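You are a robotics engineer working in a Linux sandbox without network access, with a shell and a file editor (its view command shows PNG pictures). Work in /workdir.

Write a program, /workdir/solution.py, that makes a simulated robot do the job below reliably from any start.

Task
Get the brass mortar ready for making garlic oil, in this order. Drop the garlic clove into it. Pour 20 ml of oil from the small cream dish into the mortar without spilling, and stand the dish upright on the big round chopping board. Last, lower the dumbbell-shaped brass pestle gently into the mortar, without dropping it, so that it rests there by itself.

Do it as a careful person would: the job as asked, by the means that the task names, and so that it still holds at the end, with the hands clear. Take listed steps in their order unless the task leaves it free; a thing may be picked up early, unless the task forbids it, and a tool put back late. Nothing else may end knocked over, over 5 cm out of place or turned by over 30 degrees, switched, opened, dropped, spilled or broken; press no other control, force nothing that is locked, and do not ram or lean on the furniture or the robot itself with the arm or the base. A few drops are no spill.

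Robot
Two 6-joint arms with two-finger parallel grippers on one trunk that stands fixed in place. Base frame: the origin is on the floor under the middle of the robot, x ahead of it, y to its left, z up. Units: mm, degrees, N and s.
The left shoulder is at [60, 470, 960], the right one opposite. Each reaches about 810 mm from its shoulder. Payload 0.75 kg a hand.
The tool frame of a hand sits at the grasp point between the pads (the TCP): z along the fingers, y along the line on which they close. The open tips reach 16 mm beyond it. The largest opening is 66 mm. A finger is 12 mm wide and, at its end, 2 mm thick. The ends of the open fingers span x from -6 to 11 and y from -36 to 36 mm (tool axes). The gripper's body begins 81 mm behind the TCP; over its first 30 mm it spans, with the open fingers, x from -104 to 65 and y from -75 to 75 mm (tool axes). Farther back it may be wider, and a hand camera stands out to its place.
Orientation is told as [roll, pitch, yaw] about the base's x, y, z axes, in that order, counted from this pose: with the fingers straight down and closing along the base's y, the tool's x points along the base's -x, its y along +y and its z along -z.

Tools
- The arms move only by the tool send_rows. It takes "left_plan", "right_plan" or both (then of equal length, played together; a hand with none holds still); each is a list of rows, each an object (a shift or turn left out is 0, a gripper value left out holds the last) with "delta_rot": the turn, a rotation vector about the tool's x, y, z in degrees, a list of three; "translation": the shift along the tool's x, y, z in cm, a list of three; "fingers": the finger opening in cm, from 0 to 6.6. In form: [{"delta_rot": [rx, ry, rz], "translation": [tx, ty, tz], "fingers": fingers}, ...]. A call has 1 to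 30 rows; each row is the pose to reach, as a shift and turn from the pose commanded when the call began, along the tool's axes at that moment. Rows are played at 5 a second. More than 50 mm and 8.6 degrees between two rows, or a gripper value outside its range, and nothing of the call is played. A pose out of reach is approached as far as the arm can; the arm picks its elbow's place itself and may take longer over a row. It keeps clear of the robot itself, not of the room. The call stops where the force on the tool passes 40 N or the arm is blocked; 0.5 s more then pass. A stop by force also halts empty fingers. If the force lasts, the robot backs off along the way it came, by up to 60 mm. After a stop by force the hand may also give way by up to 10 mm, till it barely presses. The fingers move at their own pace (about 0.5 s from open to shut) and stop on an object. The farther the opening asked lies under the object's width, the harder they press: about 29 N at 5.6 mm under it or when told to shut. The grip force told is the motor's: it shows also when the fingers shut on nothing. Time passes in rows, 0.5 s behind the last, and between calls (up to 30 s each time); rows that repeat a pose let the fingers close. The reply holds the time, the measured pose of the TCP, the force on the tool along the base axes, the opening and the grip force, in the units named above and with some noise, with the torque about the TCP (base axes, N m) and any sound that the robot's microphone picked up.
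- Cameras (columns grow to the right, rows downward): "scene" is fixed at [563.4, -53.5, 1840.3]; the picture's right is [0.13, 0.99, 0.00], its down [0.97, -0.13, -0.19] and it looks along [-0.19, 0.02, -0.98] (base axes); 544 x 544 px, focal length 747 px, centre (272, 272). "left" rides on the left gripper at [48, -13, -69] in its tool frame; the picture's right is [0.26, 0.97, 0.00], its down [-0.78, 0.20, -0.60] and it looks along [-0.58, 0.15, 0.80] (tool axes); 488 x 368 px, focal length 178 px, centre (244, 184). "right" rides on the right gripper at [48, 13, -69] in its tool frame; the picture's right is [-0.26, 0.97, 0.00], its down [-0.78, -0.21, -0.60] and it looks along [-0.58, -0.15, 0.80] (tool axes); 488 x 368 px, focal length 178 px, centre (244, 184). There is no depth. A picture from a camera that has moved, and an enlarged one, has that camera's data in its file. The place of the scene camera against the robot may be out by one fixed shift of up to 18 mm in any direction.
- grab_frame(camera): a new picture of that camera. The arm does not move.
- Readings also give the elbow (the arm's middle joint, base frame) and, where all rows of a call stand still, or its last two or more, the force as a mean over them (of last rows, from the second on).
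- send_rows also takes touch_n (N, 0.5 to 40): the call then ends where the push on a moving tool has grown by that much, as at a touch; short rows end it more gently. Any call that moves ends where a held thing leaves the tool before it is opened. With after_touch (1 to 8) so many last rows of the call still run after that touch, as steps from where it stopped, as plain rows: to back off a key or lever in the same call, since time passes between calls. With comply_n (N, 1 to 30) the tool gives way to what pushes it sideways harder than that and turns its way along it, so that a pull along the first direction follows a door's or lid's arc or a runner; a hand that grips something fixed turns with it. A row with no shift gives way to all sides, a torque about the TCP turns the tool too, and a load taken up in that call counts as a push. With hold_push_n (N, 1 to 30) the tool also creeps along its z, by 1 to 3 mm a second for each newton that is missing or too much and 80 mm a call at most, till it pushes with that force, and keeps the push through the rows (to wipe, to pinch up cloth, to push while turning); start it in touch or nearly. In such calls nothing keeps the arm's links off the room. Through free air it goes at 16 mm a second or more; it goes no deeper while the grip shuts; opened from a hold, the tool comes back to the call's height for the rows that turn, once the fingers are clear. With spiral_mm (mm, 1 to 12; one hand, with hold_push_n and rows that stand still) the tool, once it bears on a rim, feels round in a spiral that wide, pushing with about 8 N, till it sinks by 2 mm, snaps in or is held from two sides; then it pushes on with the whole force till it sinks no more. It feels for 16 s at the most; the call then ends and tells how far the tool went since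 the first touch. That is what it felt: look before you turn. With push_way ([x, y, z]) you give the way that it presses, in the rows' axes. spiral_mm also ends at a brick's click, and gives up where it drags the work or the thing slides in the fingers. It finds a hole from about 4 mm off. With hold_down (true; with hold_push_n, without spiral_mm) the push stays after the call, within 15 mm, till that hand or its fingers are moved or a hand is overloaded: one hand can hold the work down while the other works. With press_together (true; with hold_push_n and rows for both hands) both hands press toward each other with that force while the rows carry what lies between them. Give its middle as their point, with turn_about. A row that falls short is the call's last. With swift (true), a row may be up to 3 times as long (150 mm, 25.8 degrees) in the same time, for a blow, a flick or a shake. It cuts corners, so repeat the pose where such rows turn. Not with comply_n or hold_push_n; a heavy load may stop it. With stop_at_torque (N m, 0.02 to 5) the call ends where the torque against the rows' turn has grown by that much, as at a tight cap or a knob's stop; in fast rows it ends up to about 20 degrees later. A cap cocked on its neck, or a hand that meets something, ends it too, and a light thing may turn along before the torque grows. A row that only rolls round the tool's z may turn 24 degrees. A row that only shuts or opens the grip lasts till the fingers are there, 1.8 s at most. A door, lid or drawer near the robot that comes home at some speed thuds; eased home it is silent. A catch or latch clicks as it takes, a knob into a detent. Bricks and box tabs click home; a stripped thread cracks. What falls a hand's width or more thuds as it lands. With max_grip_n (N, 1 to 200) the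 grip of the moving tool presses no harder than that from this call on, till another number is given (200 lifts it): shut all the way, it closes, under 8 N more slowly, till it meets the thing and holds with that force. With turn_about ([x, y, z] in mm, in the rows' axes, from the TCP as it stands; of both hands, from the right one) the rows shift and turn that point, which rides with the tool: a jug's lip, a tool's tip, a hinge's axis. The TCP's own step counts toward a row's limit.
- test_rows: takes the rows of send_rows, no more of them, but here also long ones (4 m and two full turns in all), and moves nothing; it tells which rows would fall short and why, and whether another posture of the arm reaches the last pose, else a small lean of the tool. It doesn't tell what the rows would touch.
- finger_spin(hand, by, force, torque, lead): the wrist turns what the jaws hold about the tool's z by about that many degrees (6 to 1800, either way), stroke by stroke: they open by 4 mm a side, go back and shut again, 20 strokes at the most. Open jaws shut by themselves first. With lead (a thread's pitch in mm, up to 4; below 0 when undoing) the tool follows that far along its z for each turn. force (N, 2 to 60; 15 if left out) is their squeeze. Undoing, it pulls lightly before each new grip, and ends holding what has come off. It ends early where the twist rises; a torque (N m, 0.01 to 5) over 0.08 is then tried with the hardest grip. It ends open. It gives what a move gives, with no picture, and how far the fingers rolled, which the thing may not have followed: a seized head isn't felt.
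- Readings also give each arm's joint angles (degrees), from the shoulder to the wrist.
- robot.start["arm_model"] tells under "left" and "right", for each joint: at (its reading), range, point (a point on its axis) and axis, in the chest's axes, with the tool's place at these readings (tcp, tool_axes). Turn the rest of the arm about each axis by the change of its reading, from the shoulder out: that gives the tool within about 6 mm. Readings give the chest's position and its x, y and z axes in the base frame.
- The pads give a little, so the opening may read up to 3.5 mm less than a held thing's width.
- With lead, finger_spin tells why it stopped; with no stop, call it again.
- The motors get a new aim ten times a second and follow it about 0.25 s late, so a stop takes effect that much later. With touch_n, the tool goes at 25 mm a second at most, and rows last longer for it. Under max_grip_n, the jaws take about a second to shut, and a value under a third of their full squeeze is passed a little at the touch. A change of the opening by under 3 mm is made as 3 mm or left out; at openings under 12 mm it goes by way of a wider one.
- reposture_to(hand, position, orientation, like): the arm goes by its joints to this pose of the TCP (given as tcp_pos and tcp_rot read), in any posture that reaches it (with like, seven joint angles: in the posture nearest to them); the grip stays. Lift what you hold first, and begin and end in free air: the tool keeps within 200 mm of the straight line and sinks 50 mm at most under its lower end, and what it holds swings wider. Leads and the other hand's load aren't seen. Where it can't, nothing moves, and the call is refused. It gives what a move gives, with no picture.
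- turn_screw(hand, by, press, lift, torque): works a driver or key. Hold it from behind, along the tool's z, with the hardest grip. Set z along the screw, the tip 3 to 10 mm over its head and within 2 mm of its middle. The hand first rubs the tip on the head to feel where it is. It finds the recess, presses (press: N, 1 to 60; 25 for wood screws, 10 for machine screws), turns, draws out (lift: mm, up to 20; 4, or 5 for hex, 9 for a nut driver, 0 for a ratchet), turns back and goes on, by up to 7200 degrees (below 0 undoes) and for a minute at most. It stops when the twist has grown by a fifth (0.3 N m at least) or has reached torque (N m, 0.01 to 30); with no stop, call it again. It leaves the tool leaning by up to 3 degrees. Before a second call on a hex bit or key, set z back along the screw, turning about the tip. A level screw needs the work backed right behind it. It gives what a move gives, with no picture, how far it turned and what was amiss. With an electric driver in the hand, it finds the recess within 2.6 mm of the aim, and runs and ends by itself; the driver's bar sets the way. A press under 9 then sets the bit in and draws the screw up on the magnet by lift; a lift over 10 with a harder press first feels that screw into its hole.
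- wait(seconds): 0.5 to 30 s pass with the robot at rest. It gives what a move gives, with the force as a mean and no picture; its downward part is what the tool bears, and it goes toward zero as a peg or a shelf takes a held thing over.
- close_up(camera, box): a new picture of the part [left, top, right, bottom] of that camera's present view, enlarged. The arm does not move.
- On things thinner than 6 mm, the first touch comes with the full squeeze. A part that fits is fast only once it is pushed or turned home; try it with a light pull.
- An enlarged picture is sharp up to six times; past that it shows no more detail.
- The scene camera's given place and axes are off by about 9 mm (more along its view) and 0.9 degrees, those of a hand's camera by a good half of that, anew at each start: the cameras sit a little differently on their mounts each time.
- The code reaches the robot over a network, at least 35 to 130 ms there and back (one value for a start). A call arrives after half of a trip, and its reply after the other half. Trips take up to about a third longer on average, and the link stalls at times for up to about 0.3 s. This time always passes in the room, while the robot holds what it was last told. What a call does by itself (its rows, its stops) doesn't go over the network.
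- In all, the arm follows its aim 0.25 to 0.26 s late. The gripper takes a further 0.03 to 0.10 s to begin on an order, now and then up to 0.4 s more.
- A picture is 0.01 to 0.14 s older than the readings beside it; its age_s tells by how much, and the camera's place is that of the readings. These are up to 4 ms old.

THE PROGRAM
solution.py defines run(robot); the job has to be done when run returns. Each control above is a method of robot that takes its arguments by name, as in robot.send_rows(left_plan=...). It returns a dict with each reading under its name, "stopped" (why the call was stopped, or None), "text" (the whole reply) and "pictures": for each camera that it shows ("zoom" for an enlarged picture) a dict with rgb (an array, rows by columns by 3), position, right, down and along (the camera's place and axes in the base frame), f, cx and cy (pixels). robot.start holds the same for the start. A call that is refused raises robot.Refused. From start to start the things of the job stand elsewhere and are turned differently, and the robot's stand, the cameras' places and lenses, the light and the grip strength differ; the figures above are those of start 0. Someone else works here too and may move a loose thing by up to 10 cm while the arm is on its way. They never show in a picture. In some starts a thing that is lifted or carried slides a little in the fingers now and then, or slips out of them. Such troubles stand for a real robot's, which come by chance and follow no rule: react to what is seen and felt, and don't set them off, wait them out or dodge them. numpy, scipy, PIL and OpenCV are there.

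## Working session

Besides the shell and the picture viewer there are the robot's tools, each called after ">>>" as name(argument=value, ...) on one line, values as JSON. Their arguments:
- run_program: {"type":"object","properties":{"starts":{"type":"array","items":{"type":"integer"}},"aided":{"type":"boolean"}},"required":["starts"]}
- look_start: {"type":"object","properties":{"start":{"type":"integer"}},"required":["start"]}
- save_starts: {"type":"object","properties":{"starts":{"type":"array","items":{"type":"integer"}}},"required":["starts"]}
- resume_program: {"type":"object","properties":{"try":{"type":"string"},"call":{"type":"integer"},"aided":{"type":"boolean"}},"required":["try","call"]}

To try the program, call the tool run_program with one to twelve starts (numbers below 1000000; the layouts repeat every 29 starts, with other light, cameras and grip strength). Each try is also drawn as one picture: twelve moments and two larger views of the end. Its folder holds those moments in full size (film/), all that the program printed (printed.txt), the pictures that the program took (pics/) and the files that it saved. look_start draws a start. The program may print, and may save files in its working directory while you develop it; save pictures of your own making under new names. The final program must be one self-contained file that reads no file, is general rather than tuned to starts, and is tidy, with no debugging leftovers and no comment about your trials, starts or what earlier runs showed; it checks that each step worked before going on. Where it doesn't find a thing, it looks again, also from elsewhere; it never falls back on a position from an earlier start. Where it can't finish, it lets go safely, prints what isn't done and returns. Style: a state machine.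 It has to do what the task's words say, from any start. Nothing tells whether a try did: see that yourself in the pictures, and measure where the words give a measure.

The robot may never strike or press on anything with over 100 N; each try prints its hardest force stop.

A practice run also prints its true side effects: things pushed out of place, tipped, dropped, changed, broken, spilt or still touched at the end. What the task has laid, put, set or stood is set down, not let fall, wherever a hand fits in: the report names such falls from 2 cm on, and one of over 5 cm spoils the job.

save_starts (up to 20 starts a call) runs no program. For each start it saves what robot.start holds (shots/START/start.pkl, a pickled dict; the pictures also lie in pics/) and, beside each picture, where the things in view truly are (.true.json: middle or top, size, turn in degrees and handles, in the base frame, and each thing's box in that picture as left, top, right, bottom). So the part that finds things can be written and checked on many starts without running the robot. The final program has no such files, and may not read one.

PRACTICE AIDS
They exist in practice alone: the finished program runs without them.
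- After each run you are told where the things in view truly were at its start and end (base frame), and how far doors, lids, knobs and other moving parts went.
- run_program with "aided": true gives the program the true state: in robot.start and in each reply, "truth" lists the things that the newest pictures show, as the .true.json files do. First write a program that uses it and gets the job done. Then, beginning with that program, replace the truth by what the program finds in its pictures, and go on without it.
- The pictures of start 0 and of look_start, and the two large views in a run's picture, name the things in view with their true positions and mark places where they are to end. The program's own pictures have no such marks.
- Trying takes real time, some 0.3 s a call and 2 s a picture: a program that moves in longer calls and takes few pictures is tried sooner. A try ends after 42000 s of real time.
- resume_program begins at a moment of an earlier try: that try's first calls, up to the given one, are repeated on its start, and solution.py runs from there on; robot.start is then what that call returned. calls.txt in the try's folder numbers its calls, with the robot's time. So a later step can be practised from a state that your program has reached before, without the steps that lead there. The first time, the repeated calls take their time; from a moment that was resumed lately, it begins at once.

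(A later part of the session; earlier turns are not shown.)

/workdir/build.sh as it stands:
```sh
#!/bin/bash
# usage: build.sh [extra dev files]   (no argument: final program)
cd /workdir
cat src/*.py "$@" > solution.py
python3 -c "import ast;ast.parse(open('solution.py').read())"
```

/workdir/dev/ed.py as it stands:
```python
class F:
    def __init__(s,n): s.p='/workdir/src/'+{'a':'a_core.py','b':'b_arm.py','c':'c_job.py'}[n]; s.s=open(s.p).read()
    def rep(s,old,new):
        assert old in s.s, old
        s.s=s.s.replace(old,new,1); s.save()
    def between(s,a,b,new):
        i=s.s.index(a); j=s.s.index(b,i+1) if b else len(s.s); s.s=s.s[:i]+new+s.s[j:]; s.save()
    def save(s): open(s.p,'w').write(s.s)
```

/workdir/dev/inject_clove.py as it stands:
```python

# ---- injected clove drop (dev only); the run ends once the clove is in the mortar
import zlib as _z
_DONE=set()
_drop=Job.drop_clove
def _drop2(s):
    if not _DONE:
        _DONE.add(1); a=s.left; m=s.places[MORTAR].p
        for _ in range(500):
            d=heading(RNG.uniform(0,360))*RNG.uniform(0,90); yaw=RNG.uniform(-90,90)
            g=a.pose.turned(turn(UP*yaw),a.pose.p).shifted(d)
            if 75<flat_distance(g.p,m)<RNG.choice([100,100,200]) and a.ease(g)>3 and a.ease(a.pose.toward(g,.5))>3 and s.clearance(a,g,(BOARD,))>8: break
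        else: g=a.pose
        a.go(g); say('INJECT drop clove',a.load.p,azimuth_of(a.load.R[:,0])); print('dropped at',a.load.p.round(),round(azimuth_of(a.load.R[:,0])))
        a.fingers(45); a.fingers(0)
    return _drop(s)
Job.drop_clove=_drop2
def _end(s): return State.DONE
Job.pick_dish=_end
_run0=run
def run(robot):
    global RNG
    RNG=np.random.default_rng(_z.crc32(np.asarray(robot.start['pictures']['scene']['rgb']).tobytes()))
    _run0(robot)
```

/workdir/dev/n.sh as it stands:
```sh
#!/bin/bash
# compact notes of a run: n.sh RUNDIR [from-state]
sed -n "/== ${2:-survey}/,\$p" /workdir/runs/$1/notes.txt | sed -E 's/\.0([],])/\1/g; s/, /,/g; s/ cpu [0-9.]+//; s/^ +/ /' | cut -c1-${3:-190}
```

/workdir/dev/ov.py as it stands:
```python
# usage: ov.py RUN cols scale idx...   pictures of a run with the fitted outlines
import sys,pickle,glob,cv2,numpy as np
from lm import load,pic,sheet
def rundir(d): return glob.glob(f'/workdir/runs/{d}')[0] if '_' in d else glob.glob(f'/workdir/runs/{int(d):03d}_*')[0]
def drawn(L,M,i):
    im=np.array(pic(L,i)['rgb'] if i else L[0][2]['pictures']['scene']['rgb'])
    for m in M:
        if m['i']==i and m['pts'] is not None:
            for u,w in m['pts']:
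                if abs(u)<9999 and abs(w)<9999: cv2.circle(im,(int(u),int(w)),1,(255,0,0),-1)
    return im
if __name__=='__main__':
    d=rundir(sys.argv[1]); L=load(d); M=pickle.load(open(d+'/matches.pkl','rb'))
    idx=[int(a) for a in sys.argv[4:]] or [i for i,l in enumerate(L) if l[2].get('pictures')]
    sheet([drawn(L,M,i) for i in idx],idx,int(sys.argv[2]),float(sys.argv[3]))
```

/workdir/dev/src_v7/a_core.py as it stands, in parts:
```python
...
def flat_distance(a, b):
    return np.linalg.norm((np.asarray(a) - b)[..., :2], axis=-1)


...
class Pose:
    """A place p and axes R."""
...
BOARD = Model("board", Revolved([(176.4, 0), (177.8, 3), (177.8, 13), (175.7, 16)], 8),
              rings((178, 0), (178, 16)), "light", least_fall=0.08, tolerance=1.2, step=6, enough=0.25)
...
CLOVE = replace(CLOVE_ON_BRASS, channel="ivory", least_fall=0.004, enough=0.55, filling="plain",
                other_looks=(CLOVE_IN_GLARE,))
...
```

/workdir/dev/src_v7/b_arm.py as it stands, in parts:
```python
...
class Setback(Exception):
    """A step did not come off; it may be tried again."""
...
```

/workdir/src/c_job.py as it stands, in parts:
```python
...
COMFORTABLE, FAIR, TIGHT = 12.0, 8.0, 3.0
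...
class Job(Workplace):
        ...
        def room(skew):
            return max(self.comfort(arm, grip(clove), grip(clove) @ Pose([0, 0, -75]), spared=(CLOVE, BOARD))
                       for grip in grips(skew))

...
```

```bash
cd /workdir; sed -n '/INJECT/,$p' runs/029_start4/notes.txt | sed -E 's/\.0([],])/\1/g; s/, /,/g; s/ cpu [0-9.]+//; s/^ +/ /' | cut -c1-150 | sed -n 14,110p
```

```text
 #42 l n24 d [-85.6,235.1,-346.3] -> [302.6,346,1126.2] [-1.1,-14.6,-26.2] F [8.8,-6,6.5] op 65.9 0.1 q [26,-25,103,1,87,0]  t 58.2
 ? #43 mortar reach 12 merit [2.83] [500.9,-44.3,864.1] moved [0,0,5.3] tilt 0.6
 ? #44 mortar reach 15 merit [2.83] [500.9,-44.2,864.4] moved [0,0.1,5.5] tilt 0.57
 ? #44 clove reach 33 merit [0.44,0.42,0.39] [499.5,-12.3,888.9] moved [-1.6,32,0] tilt 0.57
!! the clove is not in the mortar
== pick_clove
 ? #45 clove reach 153.0 merit [0.92,0.89,0.62,0.36,0.32] [567.3,-87.9,867.4] moved [26.6,-131.2,24.5] tilt 0.01
 ? #46 clove reach 12 merit [0.14,-0] [576.1,-84.6,867.4] moved [8.8,3.2,-0] tilt 0.02
 ? #47 clove reach 12 merit [0.12,0,0] [513.8,13.4,867.5] moved [-3.9,-8,0] tilt 0.03
 ? #48 clove reach 12 merit [0,0] [630.8,-21.3,867.4] moved [-8,4,0] tilt 0.06
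 ? #49 clove reach 153.0 merit [1.09,0.79,0.55,0.51,0.5,0.49,0.48,0.48] [669.8,131.3,867.3] moved [129.1,88,24.5] tilt 0.12
 ? #50 clove reach 12 merit [0.84,0.54] [671.7,125.1,867.3] moved [1.9,-6.3,-0] tilt 0.21
 ? #51 clove reach 12 merit [0.22,0.21] [415.4,16.4,867.3] moved [1.8,6.5,-0] tilt 0.02
 ? #52 clove reach 12 merit [0.17] [393.2,34,867.4] moved [1.8,-1.7,-0] tilt 0.01
 #53 l n7 d [-73.8,-148.9,18.3] -> [301.8,183,1128.8] [-1.2,-14.2,-49.4] F [-7.2,9.9,-9.1] op 65.9 0.0 q [49,-5,84,1,87,0]  t 65.6
 ? #54 clove reach 153.0 merit [1,0.97,0.6,0.48,0.46] [563.6,-92.5,867.3] moved [22.9,-135.8,24.5] tilt 0.02
 ? #55 clove reach 12 merit [0.17,0] [573.7,-81.9,867.3] moved [10.2,10.7,-0] tilt 0.02
 ? #56 clove reach 12 merit [0.12,0] [515.1,13.5,867.4] moved [-1.3,-8.1,0] tilt 0.01
 ? #57 clove reach 12 merit [0] [646.4,-39.8,867.4] moved [0,0,0] tilt 0.14
 ? #58 clove reach 153.0 merit [1.55,1.05,0.95,0.69,0.63,0.58] [474,6.2,867.4] moved [-66.7,-37.1,24.5] tilt 0.03
 ? #59 clove reach 12 merit [0.48,0.08] [461.4,16.1,867.3] moved [-12.5,9.9,-0] tilt 0.03
 ? #60 clove reach 12 merit [0.43,0.19] [488.3,22.3,867.4] moved [-2.9,13.2,-0] tilt 0.06
 ? #61 clove reach 12 merit [0.41,0.32,0.28] [630.6,-32.3,867.5] moved [-2.8,4.1,0.2] tilt 0.06
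 #62 l n7 d [70.9,159.2,-22.4] -> [377.8,337.2,1125.3] [-0.4,-13.3,-22.4] F [11.1,-4.9,5.9] op 65.9 0.0 q [22,-11,90,0,87,0]  t 72.5
 ? #63 clove reach 153.0 merit [0.93,0.9,0.55] [517.3,21.3,867.4] moved [-23.4,-22,24.6] tilt 0.02
 ? #64 clove reach 12 merit [0.13,0] [510.6,16.5,867.4] moved [-6.7,-4.8,0] tilt 0.02
 ? #65 clove reach 12 merit [0.16] [573.4,-84,867.3] moved [6.2,3.4,-0] tilt 0.02
 ? #66 clove reach 12 merit [0] [633,-21.9,867.4] moved [0,-2,0] tilt 0.01
 ? #67 clove reach 153.0 merit [1.26,0.95,0.86,0.81,0.59] [445.9,-30.2,867.3] moved [-94.8,-73.6,24.5] tilt 0.02
 ? #68 clove reach 12 merit [0.36,0.28,0.03] [445.5,-15.3,867.3] moved [-0.3,15,-0] tilt 0.03
 ? #69 clove reach 12 merit [0.74] [682.2,42.5,867.4] moved [2.9,0.2,0.1] tilt 0.04
 ? #70 clove reach 12 merit [0.39,0.08] [400.9,-15.8,867.2] moved [-0.1,-3.2,0.1] tilt 0.09
 #71 l n12 d [-41.1,-277.6,27.5] -> [313.8,67.6,1113.4] [-1.2,-14.8,-57.2] F [-7.6,14.4,-11] op 65.9 0.1 q [57,15,62,1,89,0]  t 80.7
 ? #72 clove reach 153.0 merit [0.94,0.81,0.55,0.49,0.37] [563.1,-92.6,867.3] moved [22.3,-135.9,24.5] tilt 0.01
 ? #73 clove reach 12 merit [0.18,0.08,-0] [574.7,-88.7,867.3] moved [11.7,3.9,0] tilt 0.01
 ? #74 clove reach 12 merit [0.11,0] [510.8,13.9,867.2] moved [-4.8,-8.1,0] tilt 0.01
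 ? #75 clove reach 12 merit [0] [636.1,-24,867.4] moved [0,-4,0] tilt 0.08
 ? #76 clove reach 153.0 merit [1.35,1.26,0.95,0.75,0.72,0.69,0.65,0.45] [451.5,-18.7,867.4] moved [-89.2,-62,24.6] tilt 0.03
 ? #77 clove reach 12 merit [0.3,0.29,0.11] [440.1,-28.8,867.4] moved [-11.4,-10,0] tilt 0.01
 ? #78 clove reach 12 merit [0.54] [509.1,23.8,867.2] moved [-7.4,-1.7,0.1] tilt 0.05
 ? #79 clove reach 12 merit [0.35,0.1] [437.9,-32.6,867.3] moved [-2,-0.6,-0] tilt 0.01
 ? #80 clove reach 318.0 merit [1.65,1.45,1.05,1.02,0.9,0.35] [433.3,-114.3,851.4] moved [-107.4,-157.6,8.5] tilt 0.04
 ? #81 clove reach 12 merit [1.12] [435.8,-114.3,851.3] moved [2.4,-0,-0] tilt 0.03
 #82 l n16 d [11.4,-10.7,-2.8] -> [299.1,67.5,1105.5] [15.3,7.7,-126.9] F [5.7,-9.8,5] op 65.9 0.0 q [65,16,62,-14,92,-64]  t 95.7
 #83 l n16 d [-102.1,116.3,209.3] -> [383.6,-96.4,932.7] [0.4,31.6,159.4] F [-11.1,26.3,-2.5] op 65.9 0.1 q [67,53,36,-24,70,-130]  t 99.5
 cal left [-2.1,3.18,-1.77] 0.96
 ? #85 clove reach 30 merit [1.78,0.49] [442.2,-97.9,865.6] moved [6.4,16.4,14.2] tilt 0.49
 ? #86 clove reach 12 merit [1.13] [439.1,-98,864.5] moved [-3.1,-0.1,-1.1] tilt 0.65
 #87 l n5 d [3.4,-18.7,42.2] -> [413.3,-88.8,901.5] [-0.5,31.2,158.6] F [-8.4,14.9,0.6] op 49.7 0.1 q [64,56,35,-23,67,-133]  t 101.9
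 ? #88 clove reach 12 merit [1.04] [444.7,-102.9,864.5] moved [5.6,-4.9,-0] tilt 0.03
 #89 l n5 d [6.8,-1.3,36.5] -> [429.9,-103.2,874.8] [1.6,31.7,139.5] F [-1.2,-8.5,6.9] op 49.7 0.0 q [60,56,40,-10,54,-157]  t 103.8
 #90 l n2 d [0.2,-9.8,1] -> [430.6,-103.1,875.1] [1.6,31.9,139.3] F [-7.5,0.7,0.6] op 49.0 0.1 q [60,56,40,-10,53,-158]  t 104.8
 #91 l n2 d [-0.4,-9.3,1] -> [431.1,-101.6,875] [1.7,31.3,139.5] F [-7.4,-6.3,6] op 48.6 0.2 q [59,56,40,-10,54,-158]  t 105.8
 #92 l n2 d [0.2,-7.8,1.3] -> [433.5,-98.4,875] [1.5,31.1,140.3] F [0.9,-23.6,9.8] op 48.2 0.2 q [59,56,40,-10,54,-157]  t 106.8
 #93 l n1 d [0.5,-3.8,1.6] -> [433.7,-98.4,875] [1.5,31.1,140.3] F [0.4,-24.4,9.2] op 48.2 0.0 q [59,56,40,-10,54,-157]  t 107.6
 ? #94 clove reach 12 merit [1.08] [445.6,-104,864.5] moved [0.9,-1.1,0] tilt 0.02
 #95 l n1 d [1.5,-3.4,2.2] -> [448,-89.5,874.7] [0.9,31.6,141.4] F [-1.8,-8,9] op 49.0 0.0 q [58,56,40,-11,54,-157]  t 108.7
 #96 l n2 d [-3.1,12.6,-0.6] -> [449.7,-88.7,874.7] [1,31.5,142.1] F [-16.4,20.8,5.1] op 49.3 0.1 q [58,56,40,-12,54,-156]  t 109.7
 #97 l n3 d [-3.9,14.3,-1.1] -> [449.3,-89.1,874.8] [0.7,31.1,142] F [-12,22.6,4.6] op 50.0 1.0 q [58,57,38,-12,55,-156]  t 110.8
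 #98 l n3 d [-3.9,13.7,-1] -> [446.9,-92,874.9] [0.9,31.3,141.5] F [0.6,8.8,8.8] op 50.4 1.5 q [58,57,38,-11,55,-157]  t 112.0
 #99 l n2 d [-3.8,10,-0.9] -> [440.8,-96.7,874.8] [0.7,31.6,140.5] F [3.8,4.2,9.5] op 50.8 2.5 q [59,57,39,-12,54,-157]  t 113.1
 ? #100 clove reach 12 merit [1.09,0.22] [443.4,-103,864.3] moved [-2.2,1,-0.1] tilt 0.02
 #101 l n2 d [0,0,0] -> [424,-103.9,861.7] [1.6,30,140.2] F [-0.8,3.1,4.1] op 0.7 0.1 q [60,58,39,-10,55,-156]  t 117.6
RELEASE clove [426.19,-110.18,851.09] tilt 1.77
 #102 l n2 d [0,0,0] -> [422.8,-104.7,861.5] [1.9,29.9,140] F [-12.6,21.6,-0.4] op 25.9 0.0 q [60,58,39,-10,55,-157]  t 118.8
!! the clove is not in the fingers
 #103 l n11 d [20.8,1.7,-63.9] -> [413.4,-92.6,899.6] [0.8,27.9,139.8] F [4.9,-7.4,-6.1] op 25.9 0.0 q [60,53,40,-10,60,-157]  t 121.7
 #104 l n8 d [10.8,1.2,-76.4] -> [393.7,-76,975.8] [1,28.4,139.9] F [11.6,-19.1,-0.8] op 25.9 0.0 q [61,44,44,-10,66,-157]  t 124.0
== pick_clove
 ? #105 clove reach 153.0 merit [0.72,0.62,0.61,0.29] [492.2,96,867.3] moved [-48.5,52.7,24.5] tilt 0.02
 ? #106 clove reach 12 merit [0.56,0.03] [506.5,39.1,867.1] moved [11.4,-7,-0.3] tilt 0.22
 ? #107 clove reach 153.0 merit [0.55,0.49,0.45,0.39,0.37,0.18] [637.5,-6,867.4] moved [96.7,-49.4,24.5] tilt 0.12
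 ? #108 clove reach 12 merit [0] [639.5,-8,867.4] moved [2,-2,0] tilt 0.12
 ? #109 clove reach 12 merit [0,0] [664.1,-23.3,867.4] moved [2,4,0] tilt 0.05
 ? #110 clove reach 12 merit [0,0] [482.7,19.2,867.4] moved [8,-2,0] tilt 0.02
 #111 l n30 d [-119,-120.6,-225.2] -> [309.4,155.1,1124] [4.4,-14.9,-66.9] F [8.2,-11.5,6.5] op 25.9 0.1 q [52,-1,80,0,85,-15]  t 135.0
 #112 l n7 d [20.7,3.2,-20.3] -> [301.7,180,1138.8] [-2.4,-15.7,-49.6] F [9.5,-9.7,7.6] op 25.9 0.1 q [49,-5,83,3,87,-1]  t 137.0
 ? #113 clove reach 153.0 merit [1.77,1.32,1.16,0.63,0.01] [495.9,12.3,867.3] moved [-44.8,-31,24.5] tilt 0.02
 ? #114 clove reach 12 merit [0.51,0.13,0.09] [502.3,28,867.4] moved [6.3,15.7,0] tilt 0.08
 ? #115 clove reach 12 merit [0.2,0.11] [564.6,-24.5,867.4] moved [9.1,-8.2,0] tilt 0.15
 ? #116 clove reach 12 merit [0.15,0.04,0.04] [653.1,-66.6,867.5] moved [17,9.6,0.1] tilt 0.14
 ? #117 clove reach 153.0 merit [0.73,0.52,0.52,0.38,0.15] [511.3,12.9,867.4] moved [-29.4,-30.4,24.6] tilt 0.01
 ? #118 clove reach 12 merit [0.26,0.13] [498.9,10.2,867.4] moved [-12.3,-2.7,0] tilt 0.01
 ? #119 clove reach 12 merit [0] [659.5,-30.8,867.4] moved [2,2,0] tilt 0.02
 ? #120 clove reach 12 merit [0,0] [640.4,-8,867.3] moved [-8,4,0] tilt 0.09
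 #121 l n7 d [75.8,160.8,-18.8] -> [374.1,345.3,1131.4] [-0.7,-14,-22.1] F [11.1,-5.2,8.5] op 25.9 0.0 q [21,-12,91,1,87,-1]  t 143.8
 ? #122 clove reach 153.0 merit [1.4,0.75,0.75,0.47] [531.8,6.3,867.3] moved [-8.9,-37.1,24.5] tilt 0.04
 ? #123 clove reach 12 merit [0.86,0.35,0.29] [532.4,11.7,867.3] moved [0.7,5.5,-0] tilt 0.06
 ? #124 clove reach 12 merit [0.43,0.14] [533.4,209.2,867.1] moved [-0.3,15.6,-0] tilt 0.27
 ? #125 clove reach 12 merit [0.33,0.16] [418.2,-10.9,867.3] moved [8.4,-5.3,-0.1] tilt 0.08
 ? #126 clove reach 153.0 merit [0.5,0.48,0.48,0.48,0.11] [440.7,-74.1,867.3] moved [-100,-117.4,24.5] tilt 0.0
 ? #127 clove reach 12 merit [1.21,0.04,0.03] [441.3,-99.6,867.3] moved [0.6,-25.5,-0] tilt 0.05
 #128 l n16 d [-67.9,-163.5,-73.8] -> [354.2,180.3,1224.9] [-2,-23.2,-35.5] F [-9.2,10.8,-15] op 65.9 0.0 q [46,3,56,-2,97,9]  t 152.0
 #129 l n15 d [-60.2,-152.6,339.6] -> [413,-60.4,939] [-1.8,-30.9,-49.5] F [-10.9,17.4,-1.7] op 65.9 0.0 q [57,40,58,-3,51,8]  t 155.7
 cal left [-2.1,3.18,-1.77] 0.96
 ? #131 clove reach 30 merit [1.75,1.03,0.58] [444.8,-120,851.3] moved [3.5,-20.4,-16] tilt 0.42
 ? #132 clove reach 12 merit [1.78] [445.9,-119.4,851.8] moved [1.1,0.7,0.4] tilt 0.49
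```

```bash
cd /workdir/dev; cat > e31.py <<'EOF'
from ed import F
c=F('c')
c.rep('''    def travel(self, arm, goal''','''    def with_support(self, model):
        """A thing and, if it rests on the board, that too: what the fingers may come close to."""
        on_board = flat_distance(self.places[model].p, self.places[BOARD].p) < BOARD.radius
        return (model, BOARD) if on_board else (model,)

    def travel(self, arm, goal''')
c.rep('''                                                        spared=(model, BOARD)))''','''                                                        spared=self.with_support(model)))''')
c.rep('''grip(clove) @ Pose([0, 0, -75]), spared=(CLOVE, BOARD))''','''grip(clove) @ Pose([0, 0, -75]), spared=self.with_support(CLOVE))''')
c.rep('''min(room(skew), TIGHT))
''','''min(room(skew), TIGHT))
        if room(skew) < -TIGHT:
            raise Setback("no grip on the clove is both in reach and clear of the other things")
''')
EOF
python3 e31.py; cd ..; ./build.sh dev/inject_clove.py dev/trace.py; awk 'length>120' src/*.py; sed -n '/INJECT/,$p' runs/029_start0/notes.txt | sed -E 's/\.0([],])/\1/g; s/, /,/g; s/ cpu [0-9.]+//; s/^ +/ /' | cut -c1-150 | sed -n '/== pick_clove/,/== drop/p' | head -50
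```

```text
== pick_clove
 ? #39 clove reach 153.0 merit [1.29,1.18,1.05,0.79,0.65,0.61] [430.2,40,875.2] moved [-100.2,11.9,24.5] tilt 0.02
 ? #40 clove reach 12 merit [1.2] [427.3,38.5,875.3] moved [-2.9,-1.5,0.1] tilt 0.03
 #41 l n21 d [-143.9,-248.6,238.3] -> [381.1,29.6,951.2] [-0.3,-36.2,18.3] F [-7.9,23.6,-3] op 65.7 0.1 q [66,36,64,-37,78,92]  t 63.4
 cal left [-6.74,-2.03,1.9] 0.75
 ? #43 clove reach 30 merit [1.39,0.52] [426,46.7,875] moved [-1.3,8.2,-0.2] tilt 0.28
 ? #44 clove reach 12 merit [1.2] [428,46,874.3] moved [2,-0.7,-0.7] tilt 0.07
 #45 l n6 d [1.4,-0,48] -> [405.3,35.3,915] [-0.6,-35.8,20.9] F [-4.2,4,3.4] op 49.8 0.1 q [64,40,64,-37,75,94]  t 65.8
 ? #46 clove reach 12 merit [1.46] [430.8,47.4,873.5] moved [2.7,1.4,-0.8] tilt 0.04
 #47 l n4 d [-1.7,2.6,36.6] -> [426.4,43.7,887.3] [-1.1,-35.5,21.7] F [0.5,-3.6,4.3] op 49.8 0.1 q [61,42,65,-38,70,95]  t 67.4
 ? #48 clove reach 12 merit [1.6,0.2] [434.5,50.1,872.9] moved [3.7,2.7,-0.5] tilt 0.4
 #49 l n2 d [-2.8,3.1,3.9] -> [426.4,44,885.5] [-1,-35.9,21] F [5,-19.6,10.7] op 49.8 0.6 q [61,42,66,-38,70,95]  t 68.7
 #50 l n1 d [-3.7,2.8,2.4] -> [426.4,44.6,885.6] [-0.7,-35.5,20.8] F [-7.9,1.6,5.4] op 48.9 0.1 q [61,42,66,-38,70,94]  t 69.6
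 #51 l n1 d [-3.5,2.3,2.3] -> [427.1,46.4,885.6] [-0.8,-35.3,21.3] F [-9.2,0.4,6.6] op 49.2 0.1 q [61,42,66,-37,70,94]  t 70.3
 #52 l n1 d [-2.5,0.8,1.6] -> [429.6,49.8,885.5] [-0.7,-35.3,22.2] F [-11,7.8,4.8] op 49.5 0.2 q [60,42,66,-37,70,95]  t 71.3
 ? #53 clove reach 12 merit [1.78] [434.1,50.7,873.7] moved [-0.4,0.6,0.7] tilt 0.61
 #54 l n2 d [0,0,0] -> [437.9,58.8,885] [0,-35.5,22.9] F [-9.7,14.2,4] op 0.0 6.8 q [59,42,66,-38,71,95]  t 75.5
RELEASE clove [442.37,59.88,873.18] tilt 0.62
 #55 l n2 d [0,0,0] -> [437.9,58.6,885.3] [0,-35.5,22.9] F [-4.8,8.4,-1.4] op 24.9 0.2 q [59,42,66,-37,71,94]  t 77.5
!! the clove is not in the fingers
 #56 l n11 d [-26.4,-0.2,-61.6] -> [426.3,57.4,922.4] [3.2,-35.3,21.3] F [1.4,0.6,-9.5] op 24.9 0.0 q [60,41,61,-36,79,90]  t 80.2
 #57 l n8 d [-17.8,1,-74.4] -> [400.2,43.4,994.3] [3.2,-35.5,21.3] F [1.5,1.7,-10.2] op 24.9 0.0 q [64,39,51,-36,90,86]  t 82.4
== pick_clove
 ? #58 clove reach 153.0 merit [1.88,0.83,0.52] [406.6,50.4,874.6] moved [-123.8,22.3,23.9] tilt 0.05
 ? #59 clove reach 12 merit [0.26,0.15,0.08] [516.1,-14,875.2] moved [-7.5,-1,-0] tilt 0.06
 ? #60 clove reach 12 merit [0.08,0.06,0.04] [614.7,-1.4,874.8] moved [11.2,-0.4,-0.3] tilt 0.07
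 ? #61 clove reach 153.0 merit [1.62] [410.6,40.4,874.8] moved [-119.8,12.3,24.1] tilt 0.15
 ? #62 clove reach 12 merit [0.67] [407.1,42.1,874.8] moved [-3.6,1.7,-0] tilt 0.17
 #63 l n23 d [-46.1,168.4,-124.7] -> [302.5,182.4,1134.7] [-0.3,-19.5,-49.8] F [1.8,-2.8,-7.1] op 24.9 0.1 q [50,-8,87,0,82,0]  t 91.4
 ? #64 clove reach 153.0 merit [1.87,1.38,1.19] [482.6,-7.8,875.2] moved [-47.9,-35.9,24.5] tilt 0.0
 ? #65 clove reach 12 merit [0.47,0.42,0.19] [469.4,1.1,875.2] moved [-13.2,9,-0] tilt 0.0
 ? #66 clove reach 12 merit [0.74,0.13,0.04] [667.6,-15.2,875.2] moved [11.4,3.4,-0] tilt 0.13
 ? #67 clove reach 12 merit [0.76,0.34] [411.7,38.1,875.3] moved [11.5,18.5,0] tilt 0.08
 ? #68 clove reach 153.0 merit [1.21,1.15,1.04,1.01] [537.3,-24.4,875.2] moved [6.8,-52.5,24.5] tilt 0.0
 ? #69 clove reach 12 merit [0.07,0,0] [534,-8.1,875.2] moved [-3.3,16.3,0] tilt 0.0
 ? #70 clove reach 12 merit [0.39] [525.1,4,875.3] moved [-0.4,0.7,0] tilt 0.02
 ? #71 clove reach 12 merit [1.29] [411.4,39.9,875.2] moved [-2.3,-0.8,-0] tilt 0.08
 #72 l n16 d [-92.6,-53.4,229.6] -> [368.2,22,965.7] [-2.6,-35.9,23] F [-9.2,23.4,-4.8] op 65.7 0.1 q [68,36,61,-36,82,95]  t 100.0
 cal left [-6.74,-2.03,1.9] 0.75
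 ? #74 clove reach 30 merit [1.29,0.43] [410.3,48,874.5] moved [-1.1,8.1,-0.8] tilt 0.02
 ? #75 clove reach 12 merit [1.11] [412,47.6,874.3] moved [1.7,-0.5,-0.1] tilt 0.17
 #76 l n7 d [8.9,5.6,60] -> [391.3,33.4,911.9] [-0.6,-35.7,31.8] F [-11.4,23.7,-2] op 49.8 0.1 q [65,45,56,-36,84,102]  t 102.6
 ? #77 clove reach 12 merit [1.51] [412.9,47.7,874.6] moved [0.9,0.1,0.3] tilt 0.48
 #78 l n4 d [-2.4,1,31.9] -> [407.7,43.5,892.2] [-1.4,-35.1,34.7] F [0.5,-5.2,6.5] op 49.8 0.0 q [63,46,58,-35,82,104]  t 104.2
 #79 l n1 d [1.6,0.8,4.7] -> [409.1,45,886.9] [-0.9,-35.5,34.1] F [0.7,-4,5.6] op 49.8 0.0 q [63,46,58,-36,81,104]  t 105.1
 ? #80 clove reach 12 merit [1.58] [413.2,47.7,875.4] moved [0.3,-0,0.8] tilt 0.53
 #81 l n2 d [0,0,0] -> [408.9,46.5,885.2] [-0.2,-35.7,33.4] F [-0.3,-3.2,8.2] op 15.6 6.8 q [63,46,58,-36,81,104]  t 109.2
 #82 l n9 d [-52.5,-0.3,-73.1] -> [409.8,46.9,948.5] [2.6,-35.9,32.1] F [0,1.8,-9.1] op 15.6 7.1 q [63,46,48,-35,93,96]  t 111.5
 #83 l n5 d [-14.9,1.1,-22.2] -> [409.6,47.2,975.2] [0.3,-35.6,33.1] F [6.3,-10,-4] op 15.6 7.2 q [63,43,47,-35,94,95]  t 113.1
== drop_clove
```

>>> run_program(starts=[2,4,7,8,9,10,11,12], aided=true)

```text
start 2: the program ran to its end; ended at 108 s after 74 calls; force stops 0; side effects: none; picture: runs/030_start2/film.png
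truly, at the start (base frame, mm): garlic clove middle [483.0, 65.0, 874.0], turned -88.0 degrees; brass mortar middle [545.0, -55.0, 905.0], turned -90.0 degrees; oil dish middle [487.0, -228.0, 867.0], turned -161.0 degrees; chopping board middle [585.0, 35.0, 858.0], turned -90.0 degrees; pestle middle [655.0, -200.0, 934.0], turned -90.0 degrees; dish rag middle [479.0, -396.0, 868.0], its own corners [[519.0, -329.0, 854.0], [484.0, -416.0, 853.0], [414.0, -448.0, 826.0], [410.0, -304.0, 844.0]], 32% lying open; sink tap knob middle [723.0, 465.0, 1172.0], turned to 0.0 degrees (shut 0.0, open 120.0); chilli squeeze bottle middle [505.0, -498.0, 955.0], turned -90.0 degrees
truly, at the end (base frame, mm): garlic clove middle [536.0, -57.0, 890.0], turned 67.0 degrees; brass mortar middle [545.0, -55.0, 905.0], turned -90.0 degrees; oil dish middle [487.0, -228.0, 867.0], turned -161.0 degrees; chopping board middle [585.0, 35.0, 858.0], turned -90.0 degrees; pestle middle [655.0, -200.0, 934.0], turned -90.0 degrees; dish rag middle [479.0, -396.0, 868.0], its own corners [[519.0, -329.0, 854.0], [484.0, -416.0, 853.0], [414.0, -448.0, 826.0], [410.0, -304.0, 844.0]], 32% lying open; chilli squeeze bottle middle [505.0, -498.0, 955.0], turned -90.0 degrees
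truly, parts that move: sink tap knob turns from 0 (shut) to 120 (open) degrees: 0 at the start, 0 to 0 on the way, 0 at the end; cabinet drawer slides from 0 (shut) to 260 (open) mm: 0 at the start, 0 to 0 on the way, 0 at the end
dropped at [489.  78. 965.] -24
Could not drop the clove into the mortar: the clove is not in the fingers.
Could not see the clove in the mortar: the clove is not in the mortar.
Done: the mortar holds the clove, 0.0 ml of oil and the pestle.

start 4: the program ran to its end; ended at 197 s after 96 calls; force stops 2, the hardest at 40 N; side effects: none; picture: runs/030_start4/film.png
truly, at the start (base frame, mm): garlic clove middle [433.0, 65.0, 874.0], turned -88.0 degrees; brass mortar middle [495.0, -55.0, 905.0], turned -90.0 degrees; oil dish middle [433.0, -213.0, 867.0], turned -10.0 degrees; chopping board middle [535.0, 35.0, 858.0], turned -90.0 degrees; pestle middle [605.0, -200.0, 934.0], turned -90.0 degrees; dish rag middle [429.0, -396.0, 868.0], its own corners [[469.0, -329.0, 854.0], [434.0, -416.0, 853.0], [364.0, -448.0, 826.0], [360.0, -304.0, 844.0]], 32% lying open; chilli squeeze bottle middle [455.0, -498.0, 955.0], turned -90.0 degrees
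truly, at the end (base frame, mm): garlic clove middle [481.0, -49.0, 890.0], turned 174.0 degrees; brass mortar middle [495.0, -55.0, 905.0], turned -90.0 degrees; oil dish middle [433.0, -213.0, 867.0], turned -10.0 degrees; chopping board middle [535.0, 35.0, 858.0], turned -90.0 degrees; pestle middle [605.0, -200.0, 934.0], turned -90.0 degrees; dish rag middle [429.0, -396.0, 868.0], its own corners [[469.0, -329.0, 854.0], [434.0, -416.0, 853.0], [364.0, -448.0, 826.0], [360.0, -304.0, 844.0]], 32% lying open; chilli squeeze bottle middle [455.0, -498.0, 955.0], turned -90.0 degrees
truly, parts that move: cabinet drawer slides from 0 (shut) to 260 (open) mm: 0 at the start, 0 to 0 on the way, 0 at the end
dropped at [491.  47. 986.] -68
Could not drop the clove into the mortar: the clove is not in the fingers.
Could not see the clove in the mortar: the clove is not in the mortar.
Could not pick up the clove: the left arm cannot reach there.
Could not drop the clove into the mortar: the left arm met too much force or was blocked.
Could not drop the clove into the mortar: the left arm met too much force or was blocked.
Could not drop the clove into the mortar: the left hand did not get where it was sent.
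Done: the mortar holds the clove, 0.0 ml of oil and the pestle.

start 7: the program ran to its end; ended at 92 s after 63 calls; force stops 0; side effects: none; picture: runs/030_start7/film.png
truly, at the start (base frame, mm): garlic clove middle [483.0, 115.0, 874.0], turned -88.0 degrees; brass mortar middle [545.0, -5.0, 905.0], turned -90.0 degrees; oil dish middle [550.0, -169.0, 867.0], turned -179.0 degrees; chopping board middle [585.0, 85.0, 858.0], turned -90.0 degrees; pestle middle [655.0, -150.0, 934.0], turned -90.0 degrees; dish rag middle [479.0, -346.0, 868.0], its own corners [[519.0, -279.0, 854.0], [484.0, -366.0, 853.0], [414.0, -398.0, 826.0], [410.0, -254.0, 844.0]], 32% lying open
truly, at the end (base frame, mm): garlic clove middle [537.0, 3.0, 890.0], turned 92.0 degrees; brass mortar middle [545.0, -5.0, 905.0], turned -90.0 degrees; oil dish middle [550.0, -169.0, 867.0], turned -179.0 degrees; chopping board middle [585.0, 85.0, 858.0], turned -90.0 degrees; pestle middle [655.0, -150.0, 934.0], turned -90.0 degrees; dish rag middle [479.0, -346.0, 868.0], its own corners [[519.0, -279.0, 854.0], [484.0, -366.0, 853.0], [414.0, -398.0, 826.0], [410.0, -254.0, 844.0]], 32% lying open
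truly, parts that move: cabinet drawer slides from 0 (shut) to 260 (open) mm: 0 at the start, 0 to 0 on the way, 0 at the end
dropped at [505. 175. 966.] -32
Could not drop the clove into the mortar: the clove is not in the fingers.
Could not see the clove in the mortar: the clove is not in the mortar.
Done: the mortar holds the clove, 0.0 ml of oil and the pestle.

start 8: the program ran to its end; ended at 95 s after 66 calls; force stops 0; side effects: none; picture: runs/030_start8/film.png
truly, at the start (base frame, mm): garlic clove middle [433.0, 65.0, 874.0], turned -88.0 degrees; brass mortar middle [495.0, -55.0, 905.0], turned -90.0 degrees; oil dish middle [488.0, -223.0, 867.0], turned -105.0 degrees; chopping board middle [535.0, 35.0, 858.0], turned -90.0 degrees; pestle middle [605.0, -200.0, 934.0], turned -90.0 degrees; sink tap knob middle [673.0, 465.0, 1172.0], turned to 0.0 degrees (shut 0.0, open 120.0); dish rag middle [429.0, -396.0, 868.0], its own corners [[469.0, -329.0, 854.0], [434.0, -416.0, 853.0], [364.0, -448.0, 826.0], [360.0, -304.0, 844.0]], 32% lying open; chilli squeeze bottle middle [455.0, -498.0, 955.0], turned -90.0 degrees; sink colander middle [525.0, 622.0, 818.0], turned -90.0 degrees; sink scraper middle [578.0, 346.0, 859.0], turned -88.0 degrees
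truly, at the end (base frame, mm): garlic clove middle [481.0, -30.0, 891.0], turned 37.0 degrees; brass mortar middle [495.0, -55.0, 905.0], turned -90.0 degrees; oil dish middle [488.0, -223.0, 867.0], turned -105.0 degrees; chopping board middle [535.0, 35.0, 858.0], turned -90.0 degrees; pestle middle [605.0, -200.0, 934.0], turned -90.0 degrees; dish rag middle [429.0, -396.0, 868.0], its own corners [[469.0, -329.0, 854.0], [434.0, -416.0, 853.0], [364.0, -448.0, 826.0], [360.0, -304.0, 844.0]], 32% lying open; chilli squeeze bottle middle [455.0, -498.0, 955.0], turned -90.0 degrees
truly, parts that move: sink tap knob turns from 0 (shut) to 120 (open) degrees: 0 at the start, 0 to 0 on the way, 0 at the end; cabinet drawer slides from 0 (shut) to 260 (open) mm: 0 at the start, 0 to 0 on the way, 0 at the end
dropped at [408.  99. 974.] 159
Could not drop the clove into the mortar: the clove is not in the fingers.
Could not see the clove in the mortar: the clove is not in the mortar.
Done: the mortar holds the clove, 0.0 ml of oil and the pestle.

start 9: the program ran to its end; ended at 126 s after 100 calls; force stops 0; side effects: none; picture: runs/030_start9/film.png
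truly, at the start (base frame, mm): garlic clove middle [483.0, 115.0, 874.0], turned -88.0 degrees; brass mortar middle [545.0, -5.0, 905.0], turned -90.0 degrees; oil dish middle [469.0, -166.0, 867.0], turned -92.0 degrees; chopping board middle [585.0, 85.0, 858.0], turned -90.0 degrees; pestle middle [655.0, -150.0, 934.0], turned -90.0 degrees; dish rag middle [479.0, -346.0, 868.0], its own corners [[519.0, -279.0, 854.0], [484.0, -366.0, 853.0], [414.0, -398.0, 826.0], [410.0, -254.0, 844.0]], 32% lying open
truly, at the end (base frame, mm): garlic clove middle [564.0, 16.0, 890.0], turned -47.0 degrees; brass mortar middle [545.0, -5.0, 905.0], turned -90.0 degrees; oil dish middle [469.0, -166.0, 867.0], turned -92.0 degrees; chopping board middle [585.0, 85.0, 858.0], turned -90.0 degrees; pestle middle [655.0, -150.0, 934.0], turned -90.0 degrees; dish rag middle [479.0, -346.0, 868.0], its own corners [[519.0, -279.0, 854.0], [484.0, -366.0, 853.0], [414.0, -398.0, 826.0], [410.0, -254.0, 844.0]], 32% lying open
truly, parts that move: cabinet drawer slides from 0 (shut) to 260 (open) mm: 0 at the start, 0 to 0 on the way, 0 at the end
dropped at [451. 137. 973.] 111
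Could not drop the clove into the mortar: the clove is not in the fingers.
Could not see the clove in the mortar: the clove is not in the mortar.
Done: the mortar holds the clove, 0.0 ml of oil and the pestle.

start 10: the program ran to its end; ended at 102 s after 100 calls; force stops 0; side effects: none; picture: runs/030_start10/film.png
truly, at the start (base frame, mm): garlic clove middle [483.0, 115.0, 874.0], turned -88.0 degrees; brass mortar middle [545.0, -5.0, 905.0], turned -90.0 degrees; oil dish middle [503.0, -169.0, 867.0], turned 5.0 degrees; chopping board middle [585.0, 85.0, 858.0], turned -90.0 degrees; pestle middle [655.0, -150.0, 934.0], turned -90.0 degrees; dish rag middle [479.0, -346.0, 868.0], its own corners [[519.0, -279.0, 854.0], [484.0, -366.0, 853.0], [414.0, -398.0, 826.0], [410.0, -254.0, 844.0]], 32% lying open
truly, at the end (base frame, mm): garlic clove middle [483.0, 115.0, 874.0], turned -88.0 degrees; brass mortar middle [545.0, -5.0, 905.0], turned -90.0 degrees; oil dish middle [503.0, -169.0, 867.0], turned 5.0 degrees; chopping board middle [585.0, 85.0, 858.0], turned -90.0 degrees; pestle middle [655.0, -150.0, 934.0], turned -90.0 degrees; sink scraper middle [628.0, 396.0, 859.0], turned -88.0 degrees; cabinet drawer middle [549.0, 133.0, 688.0], slid to 0.0 (shut 0.0, open 260.0); carrier bag middle [856.0, 103.0, 1229.0], turned -77.0 degrees; carrier bag middle [846.0, 30.0, 1236.0], turned -90.0 degrees; dish rag middle [479.0, -346.0, 868.0], its own corners [[519.0, -279.0, 854.0], [484.0, -366.0, 853.0], [414.0, -398.0, 826.0], [410.0, -254.0, 844.0]], 32% lying open
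truly, parts that move: cabinet drawer slides from 0 (shut) to 260 (open) mm: 0 at the start, 0 to 0 on the way, 0 at the end
Could not pick up the clove: the clove is not to be seen where it was.
Could not pick up the clove: the clove is not to be seen where it was.
Could not pick up the clove: the clove is not to be seen where it was.
Could not pick up the clove: no grip on the clove is both in reach and clear of the other things.
Could not pick up the clove: the clove has been moved.
Could not pick up the clove: the clove is not to be seen where it was.
Not done: pick up the clove; drop the clove into the mortar; see the clove in the mortar; pick up the dish; pour the oil into the mortar; stand the dish on the board; see the dish on the board; pick up the pestle; lower the pestle into the mortar; see the pestle rest in the mortar.

start 11: the program ran to its end; ended at 93 s after 65 calls; force stops 0; side effects: none; picture: runs/030_start11/film.png
truly, at the start (base frame, mm): garlic clove middle [483.0, 115.0, 874.0], turned -88.0 degrees; brass mortar middle [545.0, -5.0, 905.0], turned -90.0 degrees; oil dish middle [619.0, -251.0, 867.0], turned -19.0 degrees; chopping board middle [585.0, 85.0, 858.0], turned -90.0 degrees; pestle middle [655.0, -150.0, 934.0], turned -90.0 degrees; dish rag middle [479.0, -346.0, 868.0], its own corners [[519.0, -279.0, 854.0], [484.0, -366.0, 853.0], [414.0, -398.0, 826.0], [410.0, -254.0, 844.0]], 32% lying open
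truly, at the end (base frame, mm): garlic clove middle [542.0, 12.0, 890.0], turned -158.0 degrees; brass mortar middle [545.0, -5.0, 905.0], turned -90.0 degrees; oil dish middle [619.0, -251.0, 867.0], turned -19.0 degrees; chopping board middle [585.0, 85.0, 858.0], turned -90.0 degrees; pestle middle [655.0, -150.0, 934.0], turned -90.0 degrees; dish rag middle [479.0, -346.0, 868.0], its own corners [[519.0, -279.0, 854.0], [484.0, -366.0, 853.0], [414.0, -398.0, 826.0], [410.0, -254.0, 844.0]], 32% lying open
truly, parts that move: cabinet drawer slides from 0 (shut) to 260 (open) mm: 0 at the start, 0 to 0 on the way, 0 at the end
dropped at [446.  97. 967.] 151
Could not drop the clove into the mortar: the clove is not in the fingers.
Could not see the clove in the mortar: the clove is not in the mortar.
Done: the mortar holds the clove, 0.0 ml of oil and the pestle.

start 12: the program ran to its end; ended at 272 s after 268 calls; force stops 0; side effects: garlic clove on the floor; picture: runs/030_start12/film.png
truly, at the start (base frame, mm): garlic clove middle [433.0, 65.0, 874.0], turned -88.0 degrees; brass mortar middle [495.0, -55.0, 905.0], turned -90.0 degrees; oil dish middle [580.0, -289.0, 867.0], turned -171.0 degrees; chopping board middle [535.0, 35.0, 858.0], turned -90.0 degrees; pestle middle [605.0, -200.0, 934.0], turned -90.0 degrees; dish rag middle [429.0, -396.0, 868.0], its own corners [[469.0, -329.0, 854.0], [434.0, -416.0, 853.0], [364.0, -448.0, 826.0], [360.0, -304.0, 844.0]], 32% lying open
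truly, at the end (base frame, mm): brass mortar middle [495.0, -55.0, 905.0], turned -90.0 degrees; oil dish middle [580.0, -289.0, 867.0], turned -171.0 degrees; chopping board middle [535.0, 35.0, 858.0], turned -90.0 degrees; pestle middle [605.0, -200.0, 934.0], turned -90.0 degrees; dish rag middle [429.0, -396.0, 868.0], its own corners [[469.0, -329.0, 854.0], [434.0, -416.0, 853.0], [364.0, -448.0, 826.0], [360.0, -304.0, 844.0]], 32% lying open
truly, parts that move: cabinet drawer slides from 0 (shut) to 260 (open) mm: 0 at the start, 0 to 0 on the way, 0 at the end; sink tap knob turns from 0 (shut) to 120 (open) degrees: 0 at the start, 0 to 0 on the way, 0 at the end
dropped at [522.  59. 989.] 0
Could not drop the clove into the mortar: the clove is not in the fingers.
Could not see the clove in the mortar: the clove is not in the mortar.
Could not pick up the clove: no grip on the clove is both in reach and clear of the other things.
Could not pick up the clove: the clove has been moved.
Could not pick up the clove: no grip on the clove is both in reach and clear of the other things.
Could not pick up the clove: no grip on the clove is both in reach and clear of the other things.
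Could not pick up the clove: the clove is not to be seen where it was.
Could not pick up the clove: no grip on the clove is both in reach and clear of the other things.
Not done: pick up the clove; drop the clove into the mortar; see the clove in the mortar; pick up the dish; pour the oil into the mortar; stand the dish on the board; see the dish on the board; pick up the pestle; lower the pestle into the mortar; see the pestle rest in the mortar.
```

```bash
cd /workdir; ./dev/n.sh 030_start10 survey 150 | head -60; cat ov.py | head -40
```

```text
== survey
 ? #1 board reach 500 merit [3.08,0.38,0.15,0.12] [556.8,76.5,863] moved [6.8,76.5,13] tilt 1.15
 ? #2 board reach 12 merit [3.04] [557,76.5,862.6] moved [0.2,-0,-0.4] tilt 1.12
 ? #3 mortar reach 500 merit [2.82,0.01,0,0] [518.1,-15.3,874.2] moved [-39,-91.8,11.6] tilt 1.87
 ? #4 mortar reach 12 merit [2.65] [518.2,-16,875.8] moved [0.1,-0.6,1.6] tilt 2.03
 ? #5 dish reach 500 merit [2.47,0.47,0.36,0.35] [473.4,-173.8,898.9] moved [-83.7,-250.3,36.3] tilt 1.76
 ? #6 dish reach 12 merit [2.31] [474.4,-178,889.6] moved [1,-4.1,-9.3] tilt 0.95
 ? #7 pestle reach 500 merit [1.9,0.61,0.48,0.46,0.4,0.25,0.23] [627.7,-160.9,853.5] moved [70.7,-237.4,-9.1] tilt 0.56
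 ? #8 pestle reach 12 merit [1.87] [625.1,-157.4,864.6] moved [-2.6,3.5,11.1] tilt 0.72
 #9 l n14 d [-124.8,1.1,103.4] -> [386.4,122.7,1047.8] [-0.3,-15,-46.5] F [2.2,-2.8,5.7] op 65.9 0.0 q [47,13,77,0,75,0]  t 9.4
 cal left [8.48,-11.2,-12] 0.56
 ? #11 mortar reach 12 merit [2.8] [517,-13.1,879.5] moved [-1.3,2.8,0.9] tilt 0.95
 ? #12 mortar reach 60 merit [2.33] [556.8,3.8,875.8] moved [39.9,17,-2.7] tilt 2.4
 ? #13 mortar reach 12 merit [2.4] [549.9,8.5,881.4] moved [-6.9,4.6,5.5] tilt 2.34
== pick_clove
 ? #14 clove reach 153.0 merit [1.95,1.61,1.09,0.78] [487.5,18.7,884.9] moved [-95.9,-77.6,24.6] tilt 0.05
 ? #15 clove reach 12 merit [0.36,0.3,0.04] [478,11.8,885] moved [-9.5,-6.8,0.1] tilt 0.08
 ? #16 clove reach 12 merit [1.79] [470.6,122.7,884.7] moved [0,0.1,-0.1] tilt 0.4
 #17 l n8 d [-7,80.9,85.9] -> [463.7,156.6,964.8] [2.5,-24.7,-81.4] F [-14.5,7.5,-2.8] op 65.9 0.1 q [31,20,85,20,59,-58]  t 14.6
 cal left [-1.04,0.46,6.96] 0.64
 ? #19 clove reach 30 merit [1.23] [479.5,127.6,883.5] moved [8.9,4.8,-1.2] tilt 0.33
 ? #20 clove reach 12 merit [1.3] [479.5,126.2,882] moved [0.1,-1.4,-1.5] tilt 0.9
 #21 l n6 d [2.2,11.1,45.9] -> [479.1,141.6,922.6] [2.5,-24.6,-89.9] F [-16,7.4,-1.6] op 50.0 0.1 q [31,28,80,23,58,-68]  t 17.3
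 ? #22 clove reach 12 merit [0.75] [478.1,121.9,881.8] moved [-1.4,-4.2,-0.2] tilt 0.07
 ? #23 clove reach 140.0 merit [1.18,0.97,0.85,0.83,0.08] [489.5,23.3,885] moved [10,-102.9,3] tilt 0.15
 ? #24 clove reach 12 merit [0.7] [490,26.8,885.2] moved [0.5,3.5,0.2] tilt 0.2
 ? #25 clove reach 12 merit [0.44,0.41] [510.6,104.1,884.3] moved [17,14.1,-0] tilt 0.09
 ? #26 clove reach 12 merit [0] [571.6,103.3,884.9] moved [-4,4,0] tilt 0.06
!! the clove is not to be seen where it was
 #27 l n11 d [-18.5,2.7,-65.9] -> [479.9,151.2,967.7] [0.4,-23.7,-89.1] F [-0.2,-0.9,-9.2] op 50.0 0.1 q [30,26,74,22,68,-65]  t 22.6
 #28 l n8 d [-11.5,2,-77.4] -> [481.1,171.7,1043.9] [0.4,-23.9,-89.1] F [-0.9,-1.2,-10] op 50.0 0.1 q [27,23,64,21,81,-63]  t 24.8
== pick_clove
 ? #29 clove reach 153.0 merit [0.86,0.77,0.75,0.64,0.61,0.47] [568.2,73.2,884.8] moved [-15.2,-23.1,24.5] tilt 0.01
 ? #30 clove reach 12 merit [0.16,0.02] [552.7,65.5,884.8] moved [-15.4,-7.7,0] tilt 0.02
 ? #31 clove reach 12 merit [0.14,0.08] [637.4,5.1,884.8] moved [4.3,7.5,-0] tilt 0.03
 ? #32 clove reach 12 merit [0.52] [466.7,161.7,884.8] moved [-1.1,0.6,0] tilt 0.01
 ? #33 clove reach 153.0 merit [1.33,1.15,1.14,1.1,0.91,0.87] [482.5,128.2,884.7] moved [-100.9,31.9,24.4] tilt 0.14
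 ? #34 clove reach 12 merit [0.83] [481,126.2,884.5] moved [-1.5,-2,-0.1] tilt 0.24
 ? #35 clove reach 12 merit [0.97] [723.4,139.1,885.2] moved [0.4,1.5,0.1] tilt 0.39
 ? #36 clove reach 12 merit [0.64,0.06,0] [646,18.7,884.4] moved [0.6,1.6,-0.3] tilt 0.07
 #37 l n11 d [-25.7,-176.2,-83.8] -> [302.9,177.8,1137.3] [3.4,-20.1,-51.1] F [9.5,-10.1,5.8] op 50.0 0.1 q [52,-8,87,-4,81,2]  t 32.5
 ? #38 clove reach 153.0 merit [1.55,0.65,0.57] [483.4,129,884.9] moved [-99.9,32.7,24.6] tilt 0.06
 ? #39 clove reach 12 merit [1.46] [482.4,128.2,884.9] moved [-1.1,-0.7,-0] tilt 0.08
 #40 l n11 d [-60.6,121.1,211.8] -> [483,165.8,975.6] [3.1,-24.3,-97.9] F [-17.7,7.8,-4.2] op 65.9 0.1 q [28,25,74,23,70,-76]  t 37.3
 cal left [-1.04,0.46,6.96] 0.64
 ? #42 clove reach 30 merit [1.18] [480.9,128.7,883.5] moved [-1.4,0.5,-1.3] tilt 0.47
 ? #43 clove reach 12 merit [0.77,0.24] [480.4,124,883.3] moved [-0.5,-4.7,-0.1] tilt 0.45
 ? #44 clove reach 140.0 merit [1.19,1.01,0.98] [487.1,20.3,884.8] moved [4.7,-108,0] tilt 0.04
 ? #45 clove reach 12 merit [0.54] [493.1,9.5,884.7] moved [6,-10.8,-0.1] tilt 0.16
 ? #46 clove reach 12 merit [0.88] [427.1,33.8,884.5] moved [-1.3,-3.2,-0.7] tilt 0.24
 ? #47 clove reach 12 merit [0.85] [480.5,124.2,883.7] moved [-3.3,-5.3,-0.2] tilt 0.57
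!! the clove is not to be seen where it was
 #48 l n11 d [-18.1,3.1,-65.9] -> [486.5,175.2,1027.4] [1.5,-24.2,-97.6] F [-6.6,1.1,-8.7] op 65.9 0.0 q [26,25,64,22,82,-73]  t 43.5
 #49 l n11 d [-11.5,2.4,-77.3] -> [486.5,198.6,1118.2] [3.3,-24.5,-98.3] F [-23.4,8.5,-15] op 65.9 0.1 q [24,25,47,23,97,-69]  t 46.3
== pick_clove
 ? #50 clove reach 153.0 merit [1.48,1.45,1.1,0.41] [482.8,128.2,884.6] moved [-100.6,31.9,24.3] tilt 0.31
 ? #51 clove reach 12 merit [1.1] [479.4,127.7,884.2] moved [-3.4,-0.5,-0.4] tilt 0.51
 #52 l n25 d [27.6,-19,154.2] -> [472.4,161.3,957.6] [1.4,-24.3,-76.6] F [12.5,-5.8,3.3] op 65.9 0.0 q [31,21,85,19,58,-54]  t 53.8
 cal left [1.71,-2.73,2.02] 0.71
 ? #54 clove reach 30 merit [1.29] [477.3,129.6,884.8] moved [-2.1,1.9,0.5] tilt 0.19cat: ov.py: No such file or directory
```

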